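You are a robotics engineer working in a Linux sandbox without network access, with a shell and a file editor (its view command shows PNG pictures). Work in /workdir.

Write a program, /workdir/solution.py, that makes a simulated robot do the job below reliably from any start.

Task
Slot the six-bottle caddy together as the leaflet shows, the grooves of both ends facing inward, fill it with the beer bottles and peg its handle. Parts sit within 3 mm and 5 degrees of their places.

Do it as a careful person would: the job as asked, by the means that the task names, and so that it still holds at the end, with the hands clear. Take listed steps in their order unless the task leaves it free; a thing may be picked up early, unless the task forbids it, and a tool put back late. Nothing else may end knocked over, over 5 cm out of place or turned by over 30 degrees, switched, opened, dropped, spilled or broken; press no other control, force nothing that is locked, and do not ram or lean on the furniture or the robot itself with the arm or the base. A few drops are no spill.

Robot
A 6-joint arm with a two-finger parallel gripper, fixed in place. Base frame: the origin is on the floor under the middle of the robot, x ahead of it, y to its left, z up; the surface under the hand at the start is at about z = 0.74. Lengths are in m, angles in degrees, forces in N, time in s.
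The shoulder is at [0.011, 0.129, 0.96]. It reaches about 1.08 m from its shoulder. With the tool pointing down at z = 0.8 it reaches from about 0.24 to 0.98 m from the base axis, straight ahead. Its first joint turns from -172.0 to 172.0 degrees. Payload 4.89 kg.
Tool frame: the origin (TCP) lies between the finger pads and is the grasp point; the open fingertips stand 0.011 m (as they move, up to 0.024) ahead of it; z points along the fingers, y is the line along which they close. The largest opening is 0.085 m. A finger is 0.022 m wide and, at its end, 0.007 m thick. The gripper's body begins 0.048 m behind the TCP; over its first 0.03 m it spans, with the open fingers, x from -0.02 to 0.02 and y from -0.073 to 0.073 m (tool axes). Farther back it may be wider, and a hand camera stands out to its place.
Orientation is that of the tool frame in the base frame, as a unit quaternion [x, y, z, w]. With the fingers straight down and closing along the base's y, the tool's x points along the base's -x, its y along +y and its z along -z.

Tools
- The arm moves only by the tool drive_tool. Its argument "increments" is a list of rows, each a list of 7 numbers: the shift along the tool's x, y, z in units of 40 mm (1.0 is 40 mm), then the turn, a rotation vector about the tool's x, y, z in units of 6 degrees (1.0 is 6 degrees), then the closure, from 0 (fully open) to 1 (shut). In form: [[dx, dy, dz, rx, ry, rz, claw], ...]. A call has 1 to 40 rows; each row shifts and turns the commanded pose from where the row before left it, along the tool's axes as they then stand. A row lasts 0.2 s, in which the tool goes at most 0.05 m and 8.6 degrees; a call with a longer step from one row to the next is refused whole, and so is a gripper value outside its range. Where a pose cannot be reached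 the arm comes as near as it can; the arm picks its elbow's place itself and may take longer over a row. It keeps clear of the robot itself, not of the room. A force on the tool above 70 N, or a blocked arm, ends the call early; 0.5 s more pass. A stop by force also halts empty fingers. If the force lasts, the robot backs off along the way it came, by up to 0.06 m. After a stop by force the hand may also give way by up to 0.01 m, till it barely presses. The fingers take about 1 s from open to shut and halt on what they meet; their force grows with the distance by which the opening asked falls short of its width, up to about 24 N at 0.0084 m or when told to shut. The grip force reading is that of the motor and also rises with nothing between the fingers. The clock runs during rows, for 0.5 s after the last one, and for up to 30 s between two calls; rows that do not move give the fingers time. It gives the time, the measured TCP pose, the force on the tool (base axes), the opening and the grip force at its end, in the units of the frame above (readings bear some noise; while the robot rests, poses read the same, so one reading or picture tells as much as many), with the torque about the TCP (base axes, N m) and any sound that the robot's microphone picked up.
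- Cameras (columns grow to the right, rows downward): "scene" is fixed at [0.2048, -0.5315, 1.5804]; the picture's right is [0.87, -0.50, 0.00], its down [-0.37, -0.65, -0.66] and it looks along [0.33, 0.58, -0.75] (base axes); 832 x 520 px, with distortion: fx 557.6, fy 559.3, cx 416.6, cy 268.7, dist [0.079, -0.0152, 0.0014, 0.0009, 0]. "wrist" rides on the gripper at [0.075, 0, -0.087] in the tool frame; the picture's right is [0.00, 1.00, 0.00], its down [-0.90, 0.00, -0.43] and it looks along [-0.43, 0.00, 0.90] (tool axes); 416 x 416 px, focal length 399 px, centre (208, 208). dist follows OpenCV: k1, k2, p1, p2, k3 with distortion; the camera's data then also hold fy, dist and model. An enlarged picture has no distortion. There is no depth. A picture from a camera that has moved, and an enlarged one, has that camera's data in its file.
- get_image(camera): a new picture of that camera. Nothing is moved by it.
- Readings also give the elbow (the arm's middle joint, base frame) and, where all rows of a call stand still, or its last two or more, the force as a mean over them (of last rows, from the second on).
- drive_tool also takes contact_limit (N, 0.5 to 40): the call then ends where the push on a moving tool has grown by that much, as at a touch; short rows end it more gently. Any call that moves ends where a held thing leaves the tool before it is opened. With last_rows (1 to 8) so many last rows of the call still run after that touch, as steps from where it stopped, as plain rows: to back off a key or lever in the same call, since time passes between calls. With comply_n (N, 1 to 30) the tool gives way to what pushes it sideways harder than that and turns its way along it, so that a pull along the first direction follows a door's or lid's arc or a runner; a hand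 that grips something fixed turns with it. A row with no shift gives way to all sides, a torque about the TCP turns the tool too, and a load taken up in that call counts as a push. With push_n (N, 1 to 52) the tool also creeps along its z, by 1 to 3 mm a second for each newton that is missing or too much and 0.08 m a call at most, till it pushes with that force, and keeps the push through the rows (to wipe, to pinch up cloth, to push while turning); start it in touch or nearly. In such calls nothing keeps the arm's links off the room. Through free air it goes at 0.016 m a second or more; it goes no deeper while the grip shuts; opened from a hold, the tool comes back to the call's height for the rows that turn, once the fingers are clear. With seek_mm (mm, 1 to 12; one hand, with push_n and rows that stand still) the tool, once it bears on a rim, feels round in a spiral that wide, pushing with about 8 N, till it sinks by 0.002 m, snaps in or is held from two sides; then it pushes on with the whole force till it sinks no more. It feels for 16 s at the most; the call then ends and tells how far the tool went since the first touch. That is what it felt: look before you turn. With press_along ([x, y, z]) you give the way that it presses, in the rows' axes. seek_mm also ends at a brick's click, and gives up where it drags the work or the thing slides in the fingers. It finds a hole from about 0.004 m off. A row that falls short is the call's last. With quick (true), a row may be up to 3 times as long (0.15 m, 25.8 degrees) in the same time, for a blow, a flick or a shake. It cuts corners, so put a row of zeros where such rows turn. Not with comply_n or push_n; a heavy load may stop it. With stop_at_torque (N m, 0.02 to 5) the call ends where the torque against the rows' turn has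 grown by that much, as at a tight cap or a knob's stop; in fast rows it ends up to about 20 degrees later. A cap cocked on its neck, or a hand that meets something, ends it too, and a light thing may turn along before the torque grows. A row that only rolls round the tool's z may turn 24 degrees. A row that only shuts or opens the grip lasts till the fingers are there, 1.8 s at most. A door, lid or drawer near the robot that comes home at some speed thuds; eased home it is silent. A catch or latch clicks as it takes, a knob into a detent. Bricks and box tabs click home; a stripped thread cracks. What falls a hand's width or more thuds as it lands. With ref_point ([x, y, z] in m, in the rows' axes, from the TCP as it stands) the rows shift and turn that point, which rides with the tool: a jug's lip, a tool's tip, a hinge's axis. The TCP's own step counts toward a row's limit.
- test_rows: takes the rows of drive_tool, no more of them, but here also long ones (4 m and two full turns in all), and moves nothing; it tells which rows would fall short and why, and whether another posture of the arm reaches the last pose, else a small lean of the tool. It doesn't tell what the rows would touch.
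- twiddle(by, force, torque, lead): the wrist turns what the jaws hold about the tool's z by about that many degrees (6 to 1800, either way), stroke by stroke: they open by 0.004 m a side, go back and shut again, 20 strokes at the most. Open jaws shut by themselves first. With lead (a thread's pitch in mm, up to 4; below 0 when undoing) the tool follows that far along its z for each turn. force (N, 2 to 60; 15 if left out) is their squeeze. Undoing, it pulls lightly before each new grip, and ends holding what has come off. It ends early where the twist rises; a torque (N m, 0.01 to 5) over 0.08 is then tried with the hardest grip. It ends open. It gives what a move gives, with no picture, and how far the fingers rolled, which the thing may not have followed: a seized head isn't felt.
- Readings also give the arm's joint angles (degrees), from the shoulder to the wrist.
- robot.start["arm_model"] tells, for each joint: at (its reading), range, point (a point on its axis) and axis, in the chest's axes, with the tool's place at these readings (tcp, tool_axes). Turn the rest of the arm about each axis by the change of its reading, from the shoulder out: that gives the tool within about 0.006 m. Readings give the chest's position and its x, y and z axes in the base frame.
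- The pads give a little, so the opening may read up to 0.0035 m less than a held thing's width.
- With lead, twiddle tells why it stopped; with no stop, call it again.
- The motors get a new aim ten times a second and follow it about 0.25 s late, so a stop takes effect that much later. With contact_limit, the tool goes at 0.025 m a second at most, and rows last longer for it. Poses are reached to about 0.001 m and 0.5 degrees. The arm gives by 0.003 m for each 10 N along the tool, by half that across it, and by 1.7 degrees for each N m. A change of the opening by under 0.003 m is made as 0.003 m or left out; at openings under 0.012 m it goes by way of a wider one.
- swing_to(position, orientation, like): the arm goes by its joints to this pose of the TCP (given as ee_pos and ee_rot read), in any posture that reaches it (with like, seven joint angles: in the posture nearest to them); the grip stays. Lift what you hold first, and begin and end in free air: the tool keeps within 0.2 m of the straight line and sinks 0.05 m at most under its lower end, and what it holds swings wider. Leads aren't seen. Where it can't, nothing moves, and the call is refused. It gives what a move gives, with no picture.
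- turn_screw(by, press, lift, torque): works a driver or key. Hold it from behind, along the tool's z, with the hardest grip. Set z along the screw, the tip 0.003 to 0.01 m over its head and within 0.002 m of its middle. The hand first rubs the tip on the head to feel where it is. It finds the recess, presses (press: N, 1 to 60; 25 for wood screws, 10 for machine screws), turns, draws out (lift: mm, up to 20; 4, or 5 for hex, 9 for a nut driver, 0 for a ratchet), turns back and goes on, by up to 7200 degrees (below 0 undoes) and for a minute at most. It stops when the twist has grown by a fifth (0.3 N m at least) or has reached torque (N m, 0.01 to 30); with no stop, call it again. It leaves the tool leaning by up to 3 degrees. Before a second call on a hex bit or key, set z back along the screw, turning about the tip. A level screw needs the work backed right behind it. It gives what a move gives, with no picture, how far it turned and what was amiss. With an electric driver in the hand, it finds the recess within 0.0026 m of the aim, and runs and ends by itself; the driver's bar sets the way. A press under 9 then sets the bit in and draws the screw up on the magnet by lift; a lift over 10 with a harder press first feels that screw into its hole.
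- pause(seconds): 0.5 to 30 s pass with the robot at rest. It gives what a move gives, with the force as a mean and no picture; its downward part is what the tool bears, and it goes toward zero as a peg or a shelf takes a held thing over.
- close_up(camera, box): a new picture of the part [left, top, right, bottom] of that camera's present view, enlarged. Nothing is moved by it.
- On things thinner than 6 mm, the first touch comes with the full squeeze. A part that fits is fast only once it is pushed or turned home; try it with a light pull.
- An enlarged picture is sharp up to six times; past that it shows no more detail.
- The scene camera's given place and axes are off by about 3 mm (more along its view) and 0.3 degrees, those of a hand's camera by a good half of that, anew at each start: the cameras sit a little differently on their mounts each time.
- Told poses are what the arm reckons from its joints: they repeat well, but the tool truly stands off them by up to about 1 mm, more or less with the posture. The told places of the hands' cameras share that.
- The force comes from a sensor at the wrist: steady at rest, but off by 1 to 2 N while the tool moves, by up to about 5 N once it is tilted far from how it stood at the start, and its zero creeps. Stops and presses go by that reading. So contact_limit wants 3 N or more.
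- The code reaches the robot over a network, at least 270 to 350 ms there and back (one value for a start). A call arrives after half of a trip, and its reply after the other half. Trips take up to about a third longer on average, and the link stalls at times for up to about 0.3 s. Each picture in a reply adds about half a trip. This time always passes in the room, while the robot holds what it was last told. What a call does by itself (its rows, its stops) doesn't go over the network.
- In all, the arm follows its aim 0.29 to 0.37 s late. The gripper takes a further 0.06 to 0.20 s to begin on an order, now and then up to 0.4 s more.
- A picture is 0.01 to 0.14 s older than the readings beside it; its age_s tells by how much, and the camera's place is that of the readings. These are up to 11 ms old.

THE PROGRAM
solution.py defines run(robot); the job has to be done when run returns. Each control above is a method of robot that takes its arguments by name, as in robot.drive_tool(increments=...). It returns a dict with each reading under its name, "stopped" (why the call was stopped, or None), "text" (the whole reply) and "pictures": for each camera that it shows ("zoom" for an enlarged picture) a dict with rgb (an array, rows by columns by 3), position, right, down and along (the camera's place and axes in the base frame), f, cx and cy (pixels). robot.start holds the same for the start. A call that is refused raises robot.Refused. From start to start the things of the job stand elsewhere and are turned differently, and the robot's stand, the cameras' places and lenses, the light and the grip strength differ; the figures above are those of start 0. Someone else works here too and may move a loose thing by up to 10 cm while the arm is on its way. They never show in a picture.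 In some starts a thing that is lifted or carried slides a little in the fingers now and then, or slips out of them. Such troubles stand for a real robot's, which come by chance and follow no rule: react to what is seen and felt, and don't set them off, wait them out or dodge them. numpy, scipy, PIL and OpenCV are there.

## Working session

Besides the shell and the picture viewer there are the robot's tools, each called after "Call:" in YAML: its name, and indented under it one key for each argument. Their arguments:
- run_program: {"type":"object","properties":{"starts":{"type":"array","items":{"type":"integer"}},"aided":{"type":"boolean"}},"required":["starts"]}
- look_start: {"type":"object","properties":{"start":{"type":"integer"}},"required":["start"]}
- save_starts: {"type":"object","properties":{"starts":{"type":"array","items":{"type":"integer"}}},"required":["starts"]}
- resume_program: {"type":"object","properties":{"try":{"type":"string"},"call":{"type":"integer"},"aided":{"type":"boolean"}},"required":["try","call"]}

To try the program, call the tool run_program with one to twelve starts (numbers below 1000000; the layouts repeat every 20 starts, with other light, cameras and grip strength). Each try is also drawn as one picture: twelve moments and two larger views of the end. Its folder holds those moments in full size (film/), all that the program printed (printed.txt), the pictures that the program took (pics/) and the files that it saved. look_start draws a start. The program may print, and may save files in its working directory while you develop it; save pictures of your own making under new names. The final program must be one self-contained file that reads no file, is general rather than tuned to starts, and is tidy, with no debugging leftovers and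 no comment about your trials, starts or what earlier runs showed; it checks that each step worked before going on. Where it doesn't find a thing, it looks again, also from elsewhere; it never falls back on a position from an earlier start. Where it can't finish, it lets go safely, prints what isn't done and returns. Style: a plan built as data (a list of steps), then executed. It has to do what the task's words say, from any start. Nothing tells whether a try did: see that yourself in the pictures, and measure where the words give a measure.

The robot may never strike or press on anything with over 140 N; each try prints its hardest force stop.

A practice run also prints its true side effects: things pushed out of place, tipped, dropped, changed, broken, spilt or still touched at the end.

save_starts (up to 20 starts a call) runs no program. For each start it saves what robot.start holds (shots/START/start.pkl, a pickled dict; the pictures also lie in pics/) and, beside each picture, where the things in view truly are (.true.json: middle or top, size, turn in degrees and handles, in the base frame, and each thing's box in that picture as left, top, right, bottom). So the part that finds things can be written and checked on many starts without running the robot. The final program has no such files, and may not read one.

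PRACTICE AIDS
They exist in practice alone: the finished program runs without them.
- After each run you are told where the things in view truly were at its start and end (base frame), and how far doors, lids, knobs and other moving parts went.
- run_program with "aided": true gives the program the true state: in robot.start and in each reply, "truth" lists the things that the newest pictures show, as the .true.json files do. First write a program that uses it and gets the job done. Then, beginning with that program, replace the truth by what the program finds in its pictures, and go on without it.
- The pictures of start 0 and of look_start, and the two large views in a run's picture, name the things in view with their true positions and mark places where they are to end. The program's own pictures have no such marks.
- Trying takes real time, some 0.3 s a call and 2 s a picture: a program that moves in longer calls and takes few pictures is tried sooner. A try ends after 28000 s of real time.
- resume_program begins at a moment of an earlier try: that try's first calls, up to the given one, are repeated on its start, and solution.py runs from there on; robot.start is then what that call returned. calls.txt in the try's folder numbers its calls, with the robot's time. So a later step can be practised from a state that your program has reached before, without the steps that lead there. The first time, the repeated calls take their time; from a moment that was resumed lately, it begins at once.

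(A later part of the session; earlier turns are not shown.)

Call:
run_program:
  starts: [134,152,153,154,155,156,157,158,159,160,161,162]

```text
start 134: the program ran to its end; ended at 770 s after 309 calls; force stops 0; side effects: none; picture: runs/052_start134/film.png
truly, at the start (base frame, m): caddy floor middle [0.701, 0.119, 0.749], turned -89.0 degrees; caddy end middle [0.711, 0.556, 0.854], turned -92.0 degrees; handle peg middle [0.585, -0.098, 0.766], turned 92.0 degrees; caddy end middle [0.701, -0.298, 0.854], turned 92.0 degrees; handle peg middle [0.685, -0.095, 0.766], turned 92.0 degrees; maple slat middle [0.691, 0.472, 0.765], turned -2.0 degrees; maple slat middle [0.688, 0.37, 0.765], turned -2.0 degrees; red slat middle [0.692, 0.506, 0.765], turned -2.0 degrees; red slat middle [0.689, 0.404, 0.765], turned -2.0 degrees; maple slat middle [0.687, 0.336, 0.765], turned -2.0 degrees; maple slat middle [0.69, 0.438, 0.765], turned -2.0 degrees; long divider middle [0.511, 0.443, 0.784], turned -92.0 degrees; short divider middle [0.557, 0.515, 0.781], turned -92.0 degrees; short divider middle [0.553, 0.369, 0.781], turned -92.0 degrees; small beer bottle middle [0.537, -0.16, 0.837], turned -148.0 degrees; small beer bottle middle [0.637, -0.156, 0.837], turned -123.0 degrees
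truly, at the end (base frame, m): caddy floor middle [0.701, 0.119, 0.749], turned -89.0 degrees; caddy end middle [0.699, 0.221, 0.852], turned -88.0 degrees; handle peg middle [0.585, -0.098, 0.766], turned 92.0 degrees; caddy end middle [0.703, 0.017, 0.852], turned 91.0 degrees; handle peg middle [0.685, -0.095, 0.766], turned 92.0 degrees; maple slat middle [0.767, 0.121, 0.772], turned -89.0 degrees; maple slat middle [0.688, 0.37, 0.765], turned -1.0 degrees; red slat middle [0.767, 0.12, 0.8], turned -89.0 degrees; red slat middle [0.68, 0.43, 0.763], turned 3.0 degrees; maple slat middle [0.687, 0.337, 0.765], turned -1.0 degrees; maple slat middle [0.635, 0.117, 0.772], turned -89.0 degrees; long divider middle [0.511, 0.443, 0.784], turned -91.0 degrees; short divider middle [0.557, 0.515, 0.781], turned -91.0 degrees; short divider middle [0.553, 0.369, 0.781], turned -91.0 degrees; small beer bottle middle [0.537, -0.16, 0.837], turned -148.0 degrees; small beer bottle middle [0.637, -0.156, 0.837], turned -123.0 degrees
6 173 the red slat slipped out of the fingers
6 209 the red slat slipped out of the fingers
6 236 no way to bring the red slat to its place
6 244 the fingers met something at the red slat
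6 258 no way to bring the red slat to its place
6 265 the fingers met something at the red slat
6 279 no way to bring the red slat to its place
6 296 no way to bring the red slat to its place
gave up 6 the fingers missed the red slat

start 152: the program ran to its end; ended at 990 s after 390 calls; force stops 0; side effects: none; picture: runs/052_start152/film.png
truly, at the start (base frame, m): caddy floor middle [0.7, 0.037, 0.749], turned -80.0 degrees; caddy end middle [0.732, 0.458, 0.854], turned -90.0 degrees; handle peg middle [0.628, -0.194, 0.766], turned 92.0 degrees; caddy end middle [0.744, -0.395, 0.854], turned 92.0 degrees; handle peg middle [0.728, -0.191, 0.766], turned 92.0 degrees; maple slat middle [0.714, 0.374, 0.765], turned 0.0 degrees; maple slat middle [0.714, 0.272, 0.765], turned 0.0 degrees; red slat middle [0.714, 0.408, 0.765], turned 0.0 degrees; red slat middle [0.714, 0.306, 0.765], turned 0.0 degrees; maple slat middle [0.714, 0.238, 0.765], turned 0.0 degrees; maple slat middle [0.714, 0.34, 0.765], turned 0.0 degrees; long divider middle [0.535, 0.34, 0.784], turned -90.0 degrees; short divider middle [0.579, 0.413, 0.781], turned -90.0 degrees; short divider middle [0.579, 0.267, 0.781], turned -90.0 degrees; small beer bottle middle [0.58, -0.255, 0.837], turned -148.0 degrees; small beer bottle middle [0.68, -0.253, 0.837], turned -123.0 degrees
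truly, at the end (base frame, m): caddy floor middle [0.701, 0.037, 0.749], turned -80.0 degrees; caddy end middle [0.719, -0.064, 0.852], turned 100.0 degrees; handle peg middle [0.628, -0.194, 0.766], turned 92.0 degrees; caddy end middle [0.683, 0.137, 0.852], turned -80.0 degrees; handle peg middle [0.728, -0.191, 0.766], turned 92.0 degrees; maple slat middle [0.636, 0.026, 0.772], turned -80.0 degrees; maple slat middle [0.636, 0.025, 0.828], turned -80.0 degrees; red slat middle [0.636, 0.025, 0.8], turned -80.0 degrees; red slat middle [0.766, 0.048, 0.8], turned -80.0 degrees; maple slat middle [0.708, 0.247, 0.763], turned 2.0 degrees; maple slat middle [0.766, 0.049, 0.772], turned -80.0 degrees; long divider middle [0.535, 0.34, 0.784], turned -90.0 degrees; short divider middle [0.579, 0.413, 0.781], turned -90.0 degrees; short divider middle [0.579, 0.267, 0.781], turned -90.0 degrees; small beer bottle middle [0.58, -0.255, 0.837], turned -148.0 degrees; small beer bottle middle [0.68, -0.253, 0.837], turned -123.0 degrees
6 174 the red slat slipped out of the fingers
8 251 the maple slat slipped out of the fingers
gave up 8 the maple slat was not found where it can be taken

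start 153: the program ran to its end; ended at 1837 s after 876 calls; force stops 0; side effects: none; picture: runs/052_start153/film.png
truly, at the start (base frame, m): caddy floor middle [0.591, 0.142, 0.749], turned -4.0 degrees; caddy end middle [0.657, 0.549, 0.854], turned -100.0 degrees; handle peg middle [0.37, -0.1, 0.746], turned -97.0 degrees; caddy end middle [0.632, -0.286, 0.854], turned 90.0 degrees; handle peg middle [0.622, -0.082, 0.766], turned 90.0 degrees; maple slat middle [0.625, 0.469, 0.765], turned -10.0 degrees; maple slat middle [0.608, 0.369, 0.765], turned -10.0 degrees; red slat middle [0.631, 0.503, 0.765], turned -10.0 degrees; red slat middle [0.614, 0.402, 0.765], turned -10.0 degrees; maple slat middle [0.602, 0.335, 0.765], turned -10.0 degrees; maple slat middle [0.619, 0.436, 0.765], turned -10.0 degrees; long divider middle [0.443, 0.466, 0.784], turned -100.0 degrees; short divider middle [0.499, 0.53, 0.781], turned -100.0 degrees; short divider middle [0.474, 0.386, 0.781], turned -100.0 degrees; small beer bottle middle [0.472, -0.142, 0.837], turned -150.0 degrees; small beer bottle middle [0.572, -0.142, 0.837], turned -125.0 degrees
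truly, at the end (base frame, m): caddy floor middle [0.591, 0.142, 0.749], turned -4.0 degrees; caddy end middle [0.693, 0.135, 0.852], turned 176.0 degrees; handle peg middle [0.476, 0.151, 0.952], turned 5.0 degrees; caddy end middle [0.489, 0.15, 0.852], turned -4.0 degrees; handle peg middle [0.708, 0.133, 0.952], turned -138.0 degrees; maple slat middle [0.587, 0.077, 0.772], turned -4.0 degrees; maple slat middle [0.586, 0.077, 0.828], turned -4.0 degrees; red slat middle [0.586, 0.077, 0.8], turned -4.0 degrees; red slat middle [0.596, 0.208, 0.8], turned -4.0 degrees; maple slat middle [0.596, 0.208, 0.828], turned 176.0 degrees; maple slat middle [0.597, 0.208, 0.772], turned -4.0 degrees; long divider middle [0.591, 0.143, 0.785], turned 176.0 degrees; short divider middle [0.558, 0.145, 0.788], turned -94.0 degrees; short divider middle [0.625, 0.14, 0.788], turned -94.0 degrees; small beer bottle middle [0.528, 0.181, 0.841], turned -124.0 degrees; small beer bottle middle [0.593, 0.177, 0.841], turned -99.0 degrees
6 178 the red slat slipped out of the fingers
6 205 no way to bring the red slat to its place
6 213 the fingers met something at the red slat
6 226 no way to bring the red slat to its place
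8 309 the maple slat slipped out of the fingers
8 336 no way to bring the maple slat to its place
21 816 the peg is not where it was
21 834 no way to bring the peg to its place
done

start 154: the program ran to its end; ended at 1784 s after 830 calls; force stops 0; side effects: none; picture: runs/052_start154/film.png
truly, at the start (base frame, m): caddy floor middle [0.701, 0.119, 0.749], turned -89.0 degrees; caddy end middle [0.711, 0.555, 0.854], turned -92.0 degrees; handle peg middle [0.585, -0.098, 0.766], turned 92.0 degrees; caddy end middle [0.701, -0.299, 0.854], turned 92.0 degrees; handle peg middle [0.684, -0.095, 0.766], turned 92.0 degrees; maple slat middle [0.691, 0.472, 0.765], turned -2.0 degrees; maple slat middle [0.688, 0.37, 0.765], turned -2.0 degrees; red slat middle [0.692, 0.506, 0.765], turned -2.0 degrees; red slat middle [0.689, 0.404, 0.765], turned -2.0 degrees; maple slat middle [0.687, 0.336, 0.765], turned -2.0 degrees; maple slat middle [0.69, 0.438, 0.765], turned -2.0 degrees; long divider middle [0.511, 0.443, 0.784], turned -92.0 degrees; short divider middle [0.557, 0.514, 0.781], turned -92.0 degrees; short divider middle [0.553, 0.369, 0.781], turned -92.0 degrees; small beer bottle middle [0.537, -0.16, 0.837], turned -148.0 degrees; small beer bottle middle [0.637, -0.157, 0.837], turned -123.0 degrees
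truly, at the end (base frame, m): caddy floor middle [0.7, 0.118, 0.749], turned -89.0 degrees; caddy end middle [0.698, 0.221, 0.852], turned -89.0 degrees; handle peg middle [0.703, 0.001, 0.952], turned 137.0 degrees; caddy end middle [0.702, 0.016, 0.852], turned 91.0 degrees; handle peg middle [0.697, 0.235, 0.952], turned 106.0 degrees; maple slat middle [0.766, 0.12, 0.828], turned -89.0 degrees; red slat middle [0.766, 0.12, 0.8], turned -89.0 degrees; red slat middle [0.635, 0.118, 0.8], turned 91.0 degrees; maple slat middle [0.635, 0.118, 0.828], turned -89.0 degrees; maple slat middle [0.635, 0.117, 0.772], turned -89.0 degrees; long divider middle [0.7, 0.118, 0.785], turned 91.0 degrees; short divider middle [0.701, 0.085, 0.788], turned -179.0 degrees; short divider middle [0.699, 0.152, 0.788], turned -179.0 degrees; small beer bottle middle [0.669, 0.05, 0.841], turned -179.0 degrees; small beer bottle middle [0.667, 0.117, 0.841], turned -94.0 degrees; small beer bottle middle [0.665, 0.184, 0.841], turned -5.0 degrees
6 186 the red slat slipped out of the fingers
8 274 the maple slat slipped out of the fingers
8 303 the maple slat slipped out of the fingers
done

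start 155: the program ran to its end; ended at 1861 s after 867 calls; force stops 0; side effects: none; picture: runs/052_start155/film.png
truly, at the start (base frame, m): caddy floor middle [0.773, 0.065, 0.749], turned 174.0 degrees; caddy end middle [0.806, 0.494, 0.854], turned -104.0 degrees; handle peg middle [0.644, -0.144, 0.766], turned 90.0 degrees; caddy end middle [0.755, -0.348, 0.854], turned 90.0 degrees; handle peg middle [0.744, -0.144, 0.766], turned 90.0 degrees; maple slat middle [0.769, 0.417, 0.765], turned -14.0 degrees; maple slat middle [0.744, 0.318, 0.765], turned -14.0 degrees; red slat middle [0.777, 0.45, 0.765], turned -14.0 degrees; red slat middle [0.752, 0.351, 0.765], turned -14.0 degrees; maple slat middle [0.736, 0.285, 0.765], turned -14.0 degrees; maple slat middle [0.76, 0.384, 0.765], turned -14.0 degrees; long divider middle [0.587, 0.427, 0.784], turned -104.0 degrees; short divider middle [0.647, 0.487, 0.781], turned -104.0 degrees; short divider middle [0.612, 0.345, 0.781], turned -104.0 degrees; small beer bottle middle [0.595, -0.204, 0.837], turned -150.0 degrees; small beer bottle middle [0.695, -0.204, 0.837], turned -125.0 degrees
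truly, at the end (base frame, m): caddy floor middle [0.775, 0.063, 0.749], turned 174.0 degrees; caddy end middle [0.673, 0.074, 0.852], turned -6.0 degrees; handle peg middle [0.659, 0.075, 0.952], turned 116.0 degrees; caddy end middle [0.877, 0.052, 0.852], turned 174.0 degrees; handle peg middle [0.89, 0.049, 0.952], turned -140.0 degrees; maple slat middle [0.768, -0.003, 0.772], turned -6.0 degrees; maple slat middle [0.768, -0.003, 0.828], turned -6.0 degrees; red slat middle [0.768, -0.003, 0.8], turned -6.0 degrees; red slat middle [0.783, 0.128, 0.8], turned -6.0 degrees; maple slat middle [0.783, 0.128, 0.828], turned -6.0 degrees; maple slat middle [0.783, 0.128, 0.772], turned -6.0 degrees; long divider middle [0.775, 0.063, 0.785], turned 174.0 degrees; short divider middle [0.741, 0.067, 0.788], turned -97.0 degrees; short divider middle [0.808, 0.059, 0.788], turned -96.0 degrees; small beer bottle middle [0.712, 0.103, 0.841], turned -124.0 degrees; small beer bottle middle [0.779, 0.096, 0.841], turned -101.0 degrees
6 188 the red slat slipped out of the fingers
8 281 the maple slat slipped out of the fingers
8 314 the fingers missed the maple slat
8 344 the fingers met something at the maple slat
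8 378 no way to bring the maple slat to its place
done

start 156: the program ran to its end; ended at 2127 s after 983 calls; force stops 0; side effects: none; picture: runs/052_start156/film.png
truly, at the start (base frame, m): caddy floor middle [0.71, 0.184, 0.749], turned -93.0 degrees; caddy end middle [0.736, 0.605, 0.854], turned -96.0 degrees; handle peg middle [0.607, -0.042, 0.766], turned 91.0 degrees; caddy end middle [0.722, -0.244, 0.854], turned 91.0 degrees; handle peg middle [0.707, -0.04, 0.766], turned 91.0 degrees; maple slat middle [0.709, 0.523, 0.765], turned -6.0 degrees; maple slat middle [0.699, 0.421, 0.765], turned -6.0 degrees; red slat middle [0.713, 0.557, 0.765], turned -6.0 degrees; red slat middle [0.702, 0.455, 0.765], turned -6.0 degrees; maple slat middle [0.695, 0.388, 0.765], turned -6.0 degrees; maple slat middle [0.706, 0.489, 0.765], turned -6.0 degrees; long divider middle [0.528, 0.508, 0.784], turned -96.0 degrees; short divider middle [0.579, 0.576, 0.781], turned -96.0 degrees; short divider middle [0.564, 0.431, 0.781], turned -96.0 degrees; small beer bottle middle [0.559, -0.104, 0.837], turned -149.0 degrees; small beer bottle middle [0.658, -0.101, 0.837], turned -124.0 degrees
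truly, at the end (base frame, m): caddy floor middle [0.71, 0.184, 0.749], turned -93.0 degrees; caddy end middle [0.704, 0.082, 0.852], turned 87.0 degrees; handle peg middle [0.703, 0.066, 0.952], turned 132.0 degrees; caddy end middle [0.715, 0.286, 0.852], turned -93.0 degrees; handle peg middle [0.715, 0.299, 0.952], turned 102.0 degrees; maple slat middle [0.775, 0.18, 0.828], turned 87.0 degrees; red slat middle [0.775, 0.179, 0.8], turned 87.0 degrees; red slat middle [0.644, 0.187, 0.8], turned 87.0 degrees; maple slat middle [0.644, 0.187, 0.828], turned 87.0 degrees; maple slat middle [0.644, 0.187, 0.772], turned -93.0 degrees; long divider middle [0.71, 0.184, 0.785], turned -93.0 degrees; small beer bottle middle [0.673, 0.119, 0.841], turned 176.0 degrees; small beer bottle middle [0.676, 0.185, 0.841], turned -98.0 degrees; small beer bottle middle [0.68, 0.253, 0.841], turned -13.0 degrees; small beer bottle middle [0.741, 0.116, 0.841], turned 13.0 degrees; small beer bottle middle [0.743, 0.182, 0.841], turned -23.0 degrees
0 22 the caddy's floor has moved
0 47 the caddy's floor has moved
6 269 the red slat slipped out of the fingers
8 369 the maple slat slipped out of the fingers
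8 396 no way to bring the maple slat to its place
8 414 no way to bring the maple slat to its place
8 423 the fingers missed the maple slat
8 458 no way to bring the maple slat to its place
done

start 157: the program ran to its end; ended at 1236 s after 478 calls; force stops 0; side effects: none; picture: runs/052_start157/film.png
truly, at the start (base frame, m): caddy floor middle [0.644, 0.192, 0.749], turned -86.0 degrees; caddy end middle [0.666, 0.614, 0.854], turned -88.0 degrees; handle peg middle [0.74, -0.15, 0.762], turned 88.0 degrees; caddy end middle [0.632, -0.236, 0.854], turned 90.0 degrees; handle peg middle [0.622, -0.032, 0.766], turned 90.0 degrees; maple slat middle [0.651, 0.53, 0.765], turned 2.0 degrees; maple slat middle [0.654, 0.428, 0.765], turned 2.0 degrees; red slat middle [0.649, 0.564, 0.765], turned 2.0 degrees; red slat middle [0.653, 0.462, 0.765], turned 2.0 degrees; maple slat middle [0.655, 0.394, 0.765], turned 2.0 degrees; maple slat middle [0.652, 0.496, 0.765], turned 2.0 degrees; long divider middle [0.473, 0.49, 0.784], turned -88.0 degrees; short divider middle [0.514, 0.564, 0.781], turned -88.0 degrees; short divider middle [0.519, 0.418, 0.781], turned -88.0 degrees; small beer bottle middle [0.472, -0.092, 0.837], turned -150.0 degrees; small beer bottle middle [0.572, -0.092, 0.837], turned -125.0 degrees
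truly, at the end (base frame, m): caddy floor middle [0.644, 0.191, 0.749], turned -86.0 degrees; caddy end middle [0.637, 0.293, 0.852], turned -86.0 degrees; handle peg middle [0.74, -0.15, 0.762], turned 88.0 degrees; caddy end middle [0.652, 0.089, 0.852], turned 94.0 degrees; handle peg middle [0.622, -0.032, 0.766], turned 90.0 degrees; maple slat middle [0.711, 0.195, 0.772], turned 94.0 degrees; maple slat middle [0.711, 0.195, 0.828], turned 94.0 degrees; red slat middle [0.711, 0.195, 0.8], turned 94.0 degrees; red slat middle [0.579, 0.185, 0.8], turned 94.0 degrees; maple slat middle [0.645, 0.383, 0.763], turned -13.0 degrees; maple slat middle [0.579, 0.185, 0.772], turned 94.0 degrees; long divider middle [0.473, 0.49, 0.784], turned -88.0 degrees; short divider middle [0.514, 0.564, 0.781], turned -88.0 degrees; short divider middle [0.519, 0.418, 0.781], turned -88.0 degrees; small beer bottle middle [0.472, -0.092, 0.837], turned -150.0 degrees; small beer bottle middle [0.572, -0.092, 0.837], turned -125.0 degrees
6 188 the red slat slipped out of the fingers
8 272 the maple slat slipped out of the fingers
8 305 no way to bring the maple slat to its place
8 361 no way to bring the maple slat to its place
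gave up 8 the maple slat was not found where it can be taken

start 158: the program ran to its end; ended at 1752 s after 839 calls; force stops 0; side effects: none; picture: runs/052_start158/film.png
truly, at the start (base frame, m): caddy floor middle [0.7, 0.078, 0.749], turned -173.0 degrees; caddy end middle [0.751, 0.509, 0.854], turned -91.0 degrees; handle peg middle [0.598, -0.154, 0.766], turned 97.0 degrees; caddy end middle [0.733, -0.342, 0.854], turned 97.0 degrees; handle peg middle [0.697, -0.141, 0.766], turned 97.0 degrees; maple slat middle [0.731, 0.426, 0.765], turned -1.0 degrees; maple slat middle [0.729, 0.324, 0.765], turned -1.0 degrees; red slat middle [0.732, 0.46, 0.765], turned -1.0 degrees; red slat middle [0.73, 0.358, 0.765], turned -1.0 degrees; maple slat middle [0.728, 0.29, 0.765], turned -1.0 degrees; maple slat middle [0.731, 0.392, 0.765], turned -1.0 degrees; long divider middle [0.552, 0.396, 0.784], turned -91.0 degrees; short divider middle [0.597, 0.468, 0.781], turned -91.0 degrees; short divider middle [0.594, 0.322, 0.781], turned -91.0 degrees; small beer bottle middle [0.556, -0.22, 0.837], turned -143.0 degrees; small beer bottle middle [0.655, -0.207, 0.837], turned -118.0 degrees
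truly, at the end (base frame, m): caddy floor middle [0.702, 0.079, 0.749], turned -174.0 degrees; caddy end middle [0.804, 0.09, 0.852], turned -174.0 degrees; handle peg middle [0.588, 0.066, 0.952], turned 101.0 degrees; caddy end middle [0.6, 0.068, 0.852], turned 6.0 degrees; handle peg middle [0.819, 0.093, 0.952], turned 22.0 degrees; maple slat middle [0.71, 0.014, 0.772], turned 6.0 degrees; maple slat middle [0.711, 0.014, 0.828], turned 6.0 degrees; red slat middle [0.71, 0.014, 0.8], turned 6.0 degrees; maple slat middle [0.696, 0.145, 0.828], turned 6.0 degrees; long divider middle [0.702, 0.079, 0.785], turned -174.0 degrees; short divider middle [0.669, 0.075, 0.788], turned 96.0 degrees; short divider middle [0.735, 0.082, 0.788], turned -84.0 degrees; small beer bottle middle [0.632, 0.105, 0.841], turned -84.0 degrees; small beer bottle middle [0.698, 0.112, 0.841], turned -88.0 degrees; small beer bottle middle [0.765, 0.12, 0.841], turned -63.0 degrees; small beer bottle middle [0.639, 0.039, 0.841], turned -8.0 degrees
6 179 the red slat slipped out of the fingers
6 206 no way to bring the red slat to its place
8 296 the maple slat slipped out of the fingers
8 323 no way to bring the maple slat to its place
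done

start 159: the program ran to its end; ended at 2373 s after 1034 calls; force stops 0; side effects: none; picture: runs/052_start159/film.png
truly, at the start (base frame, m): caddy floor middle [0.661, 0.138, 0.749], turned -92.0 degrees; caddy end middle [0.679, 0.558, 0.854], turned -90.0 degrees; handle peg middle [0.545, -0.108, 0.766], turned 98.0 degrees; caddy end middle [0.683, -0.295, 0.854], turned 98.0 degrees; handle peg middle [0.644, -0.094, 0.766], turned 98.0 degrees; maple slat middle [0.66, 0.474, 0.765], turned 0.0 degrees; maple slat middle [0.66, 0.372, 0.765], turned 0.0 degrees; red slat middle [0.66, 0.508, 0.765], turned 0.0 degrees; red slat middle [0.66, 0.406, 0.765], turned 0.0 degrees; maple slat middle [0.66, 0.338, 0.765], turned 0.0 degrees; maple slat middle [0.66, 0.44, 0.765], turned 0.0 degrees; long divider middle [0.481, 0.441, 0.784], turned -90.0 degrees; short divider middle [0.525, 0.514, 0.781], turned -90.0 degrees; short divider middle [0.525, 0.368, 0.781], turned -90.0 degrees; small beer bottle middle [0.504, -0.175, 0.837], turned -142.0 degrees; small beer bottle middle [0.603, -0.161, 0.837], turned -117.0 degrees
truly, at the end (base frame, m): caddy floor middle [0.661, 0.138, 0.749], turned -92.0 degrees; caddy end middle [0.665, 0.241, 0.852], turned -92.0 degrees; handle peg middle [0.545, -0.108, 0.766], turned 98.0 degrees; caddy end middle [0.657, 0.036, 0.852], turned 88.0 degrees; handle peg middle [0.664, 0.288, 0.747], turned 91.0 degrees; maple slat middle [0.727, 0.136, 0.828], turned 88.0 degrees; red slat middle [0.595, 0.141, 0.8], turned 88.0 degrees; maple slat middle [0.595, 0.141, 0.828], turned 88.0 degrees; maple slat middle [0.595, 0.141, 0.772], turned 88.0 degrees; short divider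 middle [0.66, 0.105, 0.788], turned 178.0 degrees; short divider middle [0.663, 0.172, 0.788], turned 178.0 degrees; small beer bottle middle [0.626, 0.071, 0.841], turned -152.0 degrees; small beer bottle middle [0.628, 0.139, 0.841], turned -100.0 degrees; small beer bottle middle [0.63, 0.206, 0.841], turned -12.0 degrees; small beer bottle middle [0.693, 0.07, 0.841], turned 43.0 degrees; small beer bottle middle [0.695, 0.137, 0.841], turned -22.0 degrees
6 174 the red slat slipped out of the fingers
6 210 the red slat slipped out of the fingers
6 238 no way to bring the red slat to its place
8 323 the maple slat slipped out of the fingers
8 350 no way to bring the maple slat to its place
8 364 the maple slat slipped out of the fingers
8 398 no way to bring the maple slat to its place
19 828 the handle and the ends do not sit in their places
20 947 the peg does not sit in its place
gave up 20 the peg was not found where it can be taken

start 160: the program ran to its end; ended at 1751 s after 852 calls; force stops 0; side effects: none; picture: runs/052_start160/film.png
truly, at the start (base frame, m): caddy floor middle [0.628, 0.084, 0.749], turned -153.0 degrees; caddy end middle [0.632, 0.508, 0.854], turned -90.0 degrees; handle peg middle [0.591, -0.368, 0.762], turned 30.0 degrees; caddy end middle [0.632, -0.336, 0.854], turned 90.0 degrees; handle peg middle [0.622, -0.132, 0.766], turned 90.0 degrees; maple slat middle [0.614, 0.424, 0.765], turned 0.0 degrees; maple slat middle [0.614, 0.322, 0.765], turned 0.0 degrees; red slat middle [0.614, 0.458, 0.765], turned 0.0 degrees; red slat middle [0.614, 0.356, 0.765], turned 0.0 degrees; maple slat middle [0.614, 0.288, 0.765], turned 0.0 degrees; maple slat middle [0.614, 0.39, 0.765], turned 0.0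 degrees; long divider middle [0.435, 0.39, 0.784], turned -90.0 degrees; short divider middle [0.479, 0.463, 0.781], turned -90.0 degrees; short divider middle [0.479, 0.317, 0.781], turned -90.0 degrees; small beer bottle middle [0.472, -0.192, 0.837], turned -150.0 degrees; small beer bottle middle [0.572, -0.192, 0.837], turned -125.0 degrees
truly, at the end (base frame, m): caddy floor middle [0.628, 0.085, 0.749], turned -153.0 degrees; caddy end middle [0.719, 0.131, 0.852], turned -153.0 degrees; handle peg middle [0.526, 0.032, 0.952], turned 61.0 degrees; caddy end middle [0.537, 0.038, 0.852], turned 27.0 degrees; handle peg middle [0.733, 0.139, 0.952], turned 43.0 degrees; maple slat middle [0.658, 0.026, 0.772], turned 27.0 degrees; maple slat middle [0.658, 0.026, 0.828], turned 27.0 degrees; red slat middle [0.658, 0.026, 0.8], turned 27.0 degrees; red slat middle [0.598, 0.143, 0.8], turned 27.0 degrees; maple slat middle [0.598, 0.143, 0.828], turned 27.0 degrees; maple slat middle [0.598, 0.143, 0.772], turned 27.0 degrees; long divider middle [0.628, 0.085, 0.785], turned -153.0 degrees; short divider middle [0.598, 0.069, 0.788], turned 118.0 degrees; small beer bottle middle [0.553, 0.084, 0.841], turned -93.0 degrees; small beer bottle middle [0.612, 0.114, 0.841], turned -98.0 degrees; small beer bottle middle [0.672, 0.145, 0.841], turned -73.0 degrees
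6 194 the red slat slipped out of the fingers
6 221 no way to bring the red slat to its place
8 302 the maple slat slipped out of the fingers
8 329 no way to bring the maple slat to its place
21 798 the peg is not where it was
done

start 161: the program ran to its end; ended at 1746 s after 841 calls; force stops 0; side effects: none; picture: runs/052_start161/film.png
truly, at the start (base frame, m): caddy floor middle [0.765, 0.198, 0.749], turned -171.0 degrees; caddy end middle [0.782, 0.608, 0.854], turned -90.0 degrees; handle peg middle [0.672, -0.032, 0.766], turned 90.0 degrees; caddy end middle [0.782, -0.236, 0.854], turned 90.0 degrees; handle peg middle [0.772, -0.032, 0.766], turned 90.0 degrees; maple slat middle [0.764, 0.524, 0.765], turned 0.0 degrees; maple slat middle [0.764, 0.422, 0.765], turned 0.0 degrees; red slat middle [0.764, 0.558, 0.765], turned 0.0 degrees; red slat middle [0.764, 0.456, 0.765], turned 0.0 degrees; maple slat middle [0.764, 0.388, 0.765], turned 0.0 degrees; maple slat middle [0.764, 0.49, 0.765], turned 0.0 degrees; long divider middle [0.585, 0.49, 0.784], turned -90.0 degrees; short divider middle [0.629, 0.563, 0.781], turned -90.0 degrees; short divider middle [0.629, 0.417, 0.781], turned -90.0 degrees; small beer bottle middle [0.622, -0.092, 0.837], turned -150.0 degrees; small beer bottle middle [0.722, -0.092, 0.837], turned -125.0 degrees
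truly, at the end (base frame, m): caddy floor middle [0.765, 0.198, 0.749], turned -171.0 degrees; caddy end middle [0.664, 0.182, 0.852], turned 9.0 degrees; handle peg middle [0.65, 0.179, 0.952], turned 130.0 degrees; caddy end middle [0.866, 0.213, 0.852], turned -171.0 degrees; handle peg middle [0.881, 0.216, 0.952], turned -6.0 degrees; maple slat middle [0.775, 0.133, 0.772], turned 9.0 degrees; maple slat middle [0.776, 0.133, 0.828], turned 9.0 degrees; red slat middle [0.776, 0.133, 0.8], turned 9.0 degrees; red slat middle [0.756, 0.263, 0.8], turned 9.0 degrees; maple slat middle [0.756, 0.263, 0.828], turned -171.0 degrees; maple slat middle [0.755, 0.263, 0.772], turned 9.0 degrees; long divider middle [0.765, 0.198, 0.785], turned -171.0 degrees; short divider middle [0.732, 0.193, 0.788], turned 99.0 degrees; short divider middle [0.798, 0.203, 0.788], turned 99.0 degrees; small beer bottle middle [0.693, 0.22, 0.841], turned -111.0 degrees; small beer bottle middle [0.76, 0.231, 0.841], turned -86.0 degrees
6 187 the red slat slipped out of the fingers
6 214 no way to bring the red slat to its place
6 231 no way to bring the red slat to its place
8 316 the maple slat slipped out of the fingers
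8 346 no way to bring the maple slat to its place
done

start 162: the program ran to its end; ended at 1910 s after 907 calls; force stops 0; side effects: none; picture: runs/052_start162/film.png
truly, at the start (base frame, m): caddy floor middle [0.706, 0.08, 0.749], turned -87.0 degrees; caddy end middle [0.688, 0.504, 0.854], turned -96.0 degrees; handle peg middle [0.551, -0.148, 0.766], turned 92.0 degrees; caddy end middle [0.668, -0.348, 0.854], turned 92.0 degrees; handle peg middle [0.651, -0.145, 0.766], turned 92.0 degrees; maple slat middle [0.661, 0.423, 0.765], turned -6.0 degrees; maple slat middle [0.65, 0.322, 0.765], turned -6.0 degrees; red slat middle [0.665, 0.457, 0.765], turned -6.0 degrees; red slat middle [0.653, 0.355, 0.765], turned -6.0 degrees; maple slat middle [0.646, 0.288, 0.765], turned -6.0 degrees; maple slat middle [0.657, 0.389, 0.765], turned -6.0 degrees; long divider middle [0.479, 0.409, 0.784], turned -96.0 degrees; short divider middle [0.531, 0.477, 0.781], turned -96.0 degrees; short divider middle [0.515, 0.332, 0.781], turned -96.0 degrees; small beer bottle middle [0.503, -0.21, 0.837], turned -148.0 degrees; small beer bottle middle [0.603, -0.206, 0.837], turned -123.0 degrees
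truly, at the end (base frame, m): caddy floor middle [0.706, 0.08, 0.749], turned -87.0 degrees; caddy end middle [0.701, 0.182, 0.852], turned -87.0 degrees; handle peg middle [0.711, -0.037, 0.952], turned 139.0 degrees; caddy end middle [0.711, -0.023, 0.852], turned 93.0 degrees; handle peg middle [0.701, 0.196, 0.952], turned 107.0 degrees; maple slat middle [0.772, 0.082, 0.828], turned -87.0 degrees; red slat middle [0.64, 0.076, 0.8], turned 93.0 degrees; maple slat middle [0.641, 0.076, 0.828], turned -87.0 degrees; maple slat middle [0.641, 0.076, 0.772], turned -87.0 degrees; long divider middle [0.706, 0.08, 0.785], turned 93.0 degrees; short divider middle [0.708, 0.047, 0.788], turned -177.0 degrees; short divider middle [0.705, 0.114, 0.788], turned -177.0 degrees; small beer bottle middle [0.675, 0.012, 0.841], turned -177.0 degrees; small beer bottle middle [0.672, 0.079, 0.841], turned -92.0 degrees; small beer bottle middle [0.67, 0.145, 0.841], turned -7.0 degrees; small beer bottle middle [0.743, 0.013, 0.841], turned 53.0 degrees
6 165 the red slat slipped out of the fingers
8 257 the maple slat slipped out of the fingers
8 280 the maple slat is not where it was
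8 314 no way to bring the maple slat to its place
11 440 the short divider slipped out of the fingers
11 461 no way to bring the short divider to its place
done
```

```bash
cd /workdir; grep -h -B1 PEGCHECK runs/052_*/log.txt | grep -v "^--" | cut -c1-120 | paste - - | awk '{print $(NF-4),$(NF-3),$(NF-2),$NF}' | tr '\n' ';'; echo; sed -n '/^STEP 19/,$p' runs/052_start159/log.txt | grep -v "   d" | sed -E 's/^(  fit \[[0-9, ]*\]) (\[[^]]*\]).*(\[[^]]*\] sup).*\[.* +([0-9.]+ +[0-9.]+) *\] \[.* ([0-9]+ +[0-9]+)\].*/\1 \2 \3 \4 \5/' | cut -c1-150 | head -90
```

```text
[0.93 0.93] 0.82 0.0;[0.94 0.94] 0.85 0.0;[0.89 0.95] 0.85 0.0;0.9 ] 0.83 0.0;[0.94 0.95] 0.92 0.0;[0.94 0.95] 0.81 0.0;[0.79 0.94] 0.68 0.0;0.4 ] 0.76 0.0;0.9 ] 0.82 0.0;0.9 ] 0.89 0.0;[0.96 0.95] 0.87 0.0;[0.9 0.94] 0.83 0.0;[0.92 0.95] 0.85 0.0;[0.89 0.94] 0.88 0.0;[0.96 0.96] 0.85 0.0;[0.96 0.93] 0.93 0.0;
STEP 19 handle, second end call 774 real 1722 cpu 162
  handle [776, 778, 780] [-101.22   -1.07    0.54    0.07   -0.65    0.22] [0.61 0.63 0.62] [0.01 2.84]
  fit [783, 784] [-0.26  0.14 -0.18 -0.02  0.02  0.05] [ 0.02 -0.12 -0.    0.03 -0.07 -0.04] sup 0.65 0.95 83 166
  fit [783, 784] [-0.28  0.15 -0.18 -0.02  0.02  0.05] [ 0.03 -0.11 -0.    0.03 -0.07 -0.04] sup 0.65 0.95 83 167
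  fit [786] [ 0.1  -0.01  0.    0.   -0.    0.17] sup [0.77] [143] 0.0s
  fit [788] [ 0.28 -0.07  0.    0.   -0.01  0.03] sup [0.83] [138] 0.1s
  fit [790, 791] [-0.8  -0.5   0.39  0.02 -0.02 -0.  ] [ 0.19 -0.1  -0.06  0.    0.64 -0.07] sup 0.82 0.81 105 153
  align 791 [ 0.    0.05 -0.67]
  advance 39.0 -> 38.6
  fit [793, 794] [ 0.95  0.13  0.56  0.02 -0.02 -0.09] [ 0.24  0.07 -0.04  0.01  0.61 -0.08] sup 0.83 0.89 106 144
  align 796 [-0.1  -0.25  0.29]
  feel [] level 34.0 left 15.9 miss [-15.89   0.08   0.66] felt [0. 0. 0. 0. 0. 0.]
  advance 0.0 -> -0.1
  fit [809, 810] [-0.48  0.27 -0.42 -0.01  0.    0.03] [ 0.57  0.09 -0.02  0.    0.51 -0.02] sup 0.94 0.46 87 124
  holes [-0.31 -0.53] [[1.06 0.07 2.52]]
  align 818 [-0.41 -0.42  1.41]
  handle [822, 824, 826] [-2.46 -0.98  0.01  0.04 -0.   -0.17] [0.62 0.63 0.49] [-0.03  0.35]
  fit [827, 828] [ 0.08 -0.59  0.18 -0.    0.   -0.05] [ 0.27  0.1  -0.04 -0.    0.08  0.01] sup 0.36 0.58 119 170
  fit [827, 828] [ 0.05 -0.58  0.14 -0.    0.   -0.05] [ 0.29  0.1  -0.05 -0.    0.09  0.01] sup 0.35 0.6 119 170
  holes [-0.    0.02] [-2.19 -0.88 -0.04  0.03  0.08 -0.16]
TROUBLE 828 Trouble('the handle and the ends do not sit in their places')
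  handle [833, 835, 837] [-2.42 -0.08 -0.22  0.   -0.    0.02] [0.47 0.62 0.53] [-0.15  0.19]
  fit [840, 841] [ 0.14  0.68 -0.25 -0.01  0.11 -0.13] [ 0.03 -0.04 -0.    0.   -0.01 -0.02] sup 0.   0.95 0 182
  fit [840, 841] [ 0.13  0.67 -0.25 -0.    0.11 -0.13] [ 0.03 -0.03 -0.    0.   -0.01 -0.02] sup 0.   0.95 0 182
  fit [843] [ 0.09  0.16  0.    0.   -0.01 -0.06] sup [0.64] [151] 0.0s
  fit [845] [ 0.18  0.17  0.01  0.   -0.01 -0.05] sup [0.84] [118] 0.0s
  fit [847, 848] [-0.46  0.16 -0.46 -0.01  0.01  0.11] [ 0.04  0.35  0.08  0.   -0.24  0.02] sup 0.87 0.77 87 127
  fit [847, 848] [-0.46  0.16 -0.45 -0.01  0.01  0.11] [ 0.03  0.34  0.08  0.   -0.22  0.02] sup 0.87 0.77 87 127
  advance 0.0 -> 1.2
  fit [849, 850] [-0.02 -0.09 -0.46 -0.01  0.    0.03] [-0.05  0.32  0.09 -0.   -0.27  0.02] sup 0.9  0.76 87 127
  fit [849, 850] [-0.03 -0.1  -0.46 -0.01  0.    0.03] [-0.05  0.34  0.1  -0.   -0.25  0.03] sup 0.9  0.77 87 127
  holes [-0.51 -0.18] [[-1.31 -0.13  0.46]]
  align 851 [-0.05  0.3   0.37]
  handle [855, 857, 859] [-2.33 -0.23 -0.39  0.01  0.   -0.24] [0.53 0.48 0.46] [-0.02 -0.24]
  fit [860, 861] [ 0.03 -0.71  0.02 -0.    0.01 -0.03] [ 0.22  0.13 -0.01 -0.01  0.07 -0.01] sup 0.39 0.64 119 171
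  fit [860, 861] [ 0.04 -0.71  0.01 -0.    0.01 -0.03] [ 0.2   0.14 -0.01 -0.01  0.08 -0.01] sup 0.39 0.64 119 171
  holes [-0.   -0.31] [-2.12 -0.09 -0.01  0.    0.07 -0.25]
STEP 20 peg call 861 real 1905 cpu 184
  choose [643.86 -95.62 788.26] grip [0] roll 0
  fit [863, 864] [ 0.56  1.82  0.68 -0.01 -0.02  0.12] sup [0.97 0.79] [ 91 307] 0.1s
  fit [865] [ 0.73 -0.76 -0.01  0.    0.   -0.  ] sup [0.91] [54] 0.0s
  fit [867] [-0.24 -0.22 -0.11  0.    0.    0.  ] sup [0.83] [62] 0.0s
  fit [872, 873] [ 0.64  0.75 -0.    0.02  0.01  0.02] [ 1.1   0.26 -0.29  0.02  0.04  0.  ] sup 0.67 0.51 36  37
  fit [872, 873] [0.64 0.75 0.03 0.01 0.01 0.02] [ 1.1   0.23 -0.31  0.02  0.04  0.  ] sup 0.68 0.55 35  37
  SLID 872 show [-1.82  3.51 -8.28]
  fit [872, 873] [ 0.01  0.03 -0.16  0.01  0.01 -0.  ] [ 0.05 -0.   -0.01  0.02 -0.02 -0.  ] sup 0.72 0.9 39  38
  fit [875, 876] [-0.41 -0.2   0.2   0.   -0.01  0.03] [ 0.18  0.09  0.02 -0.02 -0.02 -0.  ] sup 0.72 0.63 40  30
  fit [875, 876] [-0.41 -0.2   0.21  0.   -0.01  0.03] [ 0.18  0.09  0.02 -0.02 -0.02 -0.  ] sup 0.72 0.63 40  30
  align 880 [-0.08  0.22  0.42]
  feel [0] level 15.5 left 13.8 miss [ 0.23  0.23 13.82] felt [0. 0. 0. 0. 0. 0.]
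  fit [883, 884] [ 0.29  0.06  0.24 -0.   -0.02  0.03] [ 0.11  0.13  0.01 -0.   -0.01  0.  ] sup 0.63 0.6 40  27
  fit [883, 884] [ 0.29  0.07  0.24 -0.   -0.02  0.03] [ 0.09  0.13  0.01 -0.01 -0.01  0.  ] sup 0.61 0.59 40  27
  align 887 [-0.16 -0.07  0.01]
  feel [0] level 15.5 left 13.9 miss [ 0.05  0.33 13.91] felt [ 0.07 -0.31 -0.    0.    0.   -0.06]
  fit [890, 891] [-0.02 -0.47  0.   -0.01 -0.01 -0.06] [ 0.15  0.16  0.05 -0.   -0.04  0.  ] sup 0.73 0.53 40  27
  fit [890, 891] [-0.02 -0.47 -0.02 -0.01 -0.01 -0.05] [ 0.15  0.13  0.05  0.   -0.04  0.  ] sup 0.73 0.52 40  27
  align 894 [ 0.18 -0.11  0.39]
  feel [0] level 15.5 left 13.9 miss [ 0.19 -0.01 13.9 ] felt [ 0.68 -0.06 -0.    0.    0.   -0.18]
  fit [897, 898] [-0.31  0.25  0.24 -0.   -0.01  0.02] [ 0.13  0.09 -0.   -0.01 -0.02 -0.  ] sup 0.69 0.67 40  30
  fit [897, 898] [-0.31  0.25  0.24 -0.   -0.01  0.02] [ 0.13  0.09 -0.   -0.01 -0.02 -0.  ] sup 0.71 0.63 40  29
  align 901 [-0.25 -0.01 -0.64]
  feel [0] level 15.5 left 13.2 miss [ 0.49  0.4  13.15] felt [-0.81 -0.08  0.    0.    0.   -0.37]
  fit [905, 906] [ 0.17  0.22 -0.   -0.01 -0.01  0.02] [ 0.14  0.09  0.08  0.   -0.02 -0.  ] sup 0.65 0.57 38  27
  fit [905, 906] [ 0.19  0.23 -0.02 -0.01 -0.01  0.02] [ 0.14  0.09  0.07 -0.   -0.02 -0.  ] sup 0.65 0.57 38  27
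  align 912 [-0.27  0.2  -0.05]
  feel [0] level 15.5 left 13.7 miss [ 0.08  0.42 13.75] felt [ 0.34  0.43 -0.    0.    0.    0.03]
  fit [915, 916] [ 0.09 -0.39  0.03 -0.   -0.02  0.01] [ 0.12  0.12  0.1   0.01 -0.05  0.  ] sup 0.69 0.69 40  28
  fit [915, 916] [ 0.1  -0.39  0.06 -0.   -0.02  0.01] [ 0.11  0.11  0.09  0.01 -0.05  0.  ] sup 0.65 0.67 41  29
  align 920 [ 0.14 -0.24 -0.16]
  feel [0] level 15.5 left 13.7 miss [ 0.34  0.14 13.74] felt [ 1.12  0.33  0.    0.    0.   -0.16]
  fit [923, 924] [ 0.06  0.31  0.04 -0.   -0.   -0.05] [ 0.08  0.07  0.07 -0.01 -0.05 -0.  ] sup 0.6  0.5 40  27
  fit [923, 924] [ 0.04  0.3   0.04 -0.01 -0.   -0.06] [ 0.07  0.07  0.07 -0.01 -0.05 -0.  ] sup 0.57 0.5 40  27
  align 927 [ 0.19 -0.14 -0.15]
  feel [0] level 15.5 left 12.7 miss [ 1.27  0.26 12.73] felt [-0.22 -0.83  0.    0.    0.   -0.  ]
  fit [931, 932] [-0.06  0.01  0.04 -0.01 -0.01  0.05] [ 0.02  0.13  0.03 -0.03 -0.01  0.  ] sup 0.74 0.38 38  29
  fit [931, 932] [-0.05  0.02  0.04 -0.01 -0.01  0.05] [ 0.03  0.13  0.03 -0.03 -0.01  0.  ] sup 0.76 0.31 38  27
  align 936 [-0.23  0.19 -0.37]
  feel [] level 15.5 left 6.4 miss [-0.65  0.06  6.44] felt [-0.6   0.84  0.    0.    0.   -0.36]
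  advance 0.0 -> -2.2
  fit [942, 943] [ 0.11  0.09  0.26  0.02  0.01 -0.15] [ 1.29 -0.56  0.03 -0.    0.   -0.  ] sup 0.49 0.26 50  40
  fit [942, 943] [-0.04  0.14  0.23  0.   -0.03 -0.1 ] [ 0.33 -2.97  0.01 -0.   -0.   -0.  ] sup 0.56 0.39 43  40
  confirm [945, 947] [662.9  253.91 974.63  -0.14   0.13 -17.31] [0.51 0.52] 0.39
  placed [ 0.78  0.44  0.03 -0.    0.   -0.  ] floor [660.29 138.46 758.96   0.     0.02  87.81]
TROUBLE 947 Missing('the peg does not sit in its place')
  fit [952, 953] sup [0.52 0.7 ] [155 277] 0.1s
  fit [952, 953] sup [0.37 0.54] [153 270] 0.1s
  fit [952, 953] sup [0.52 0.69] [155 277] 0.1s
  fit [952, 953] sup [0.43 0.36] [156 267] 0.1s
  confirm [955, 957] [662.7  256.61 966.45  -7.04  -1.84 -17.64] [0.65 0.69] 0.26
  confirm [959, 961] [636.53 -94.4  788.83  -6.78  -8.65  10.25] [0.29 0.19] 0.07
```

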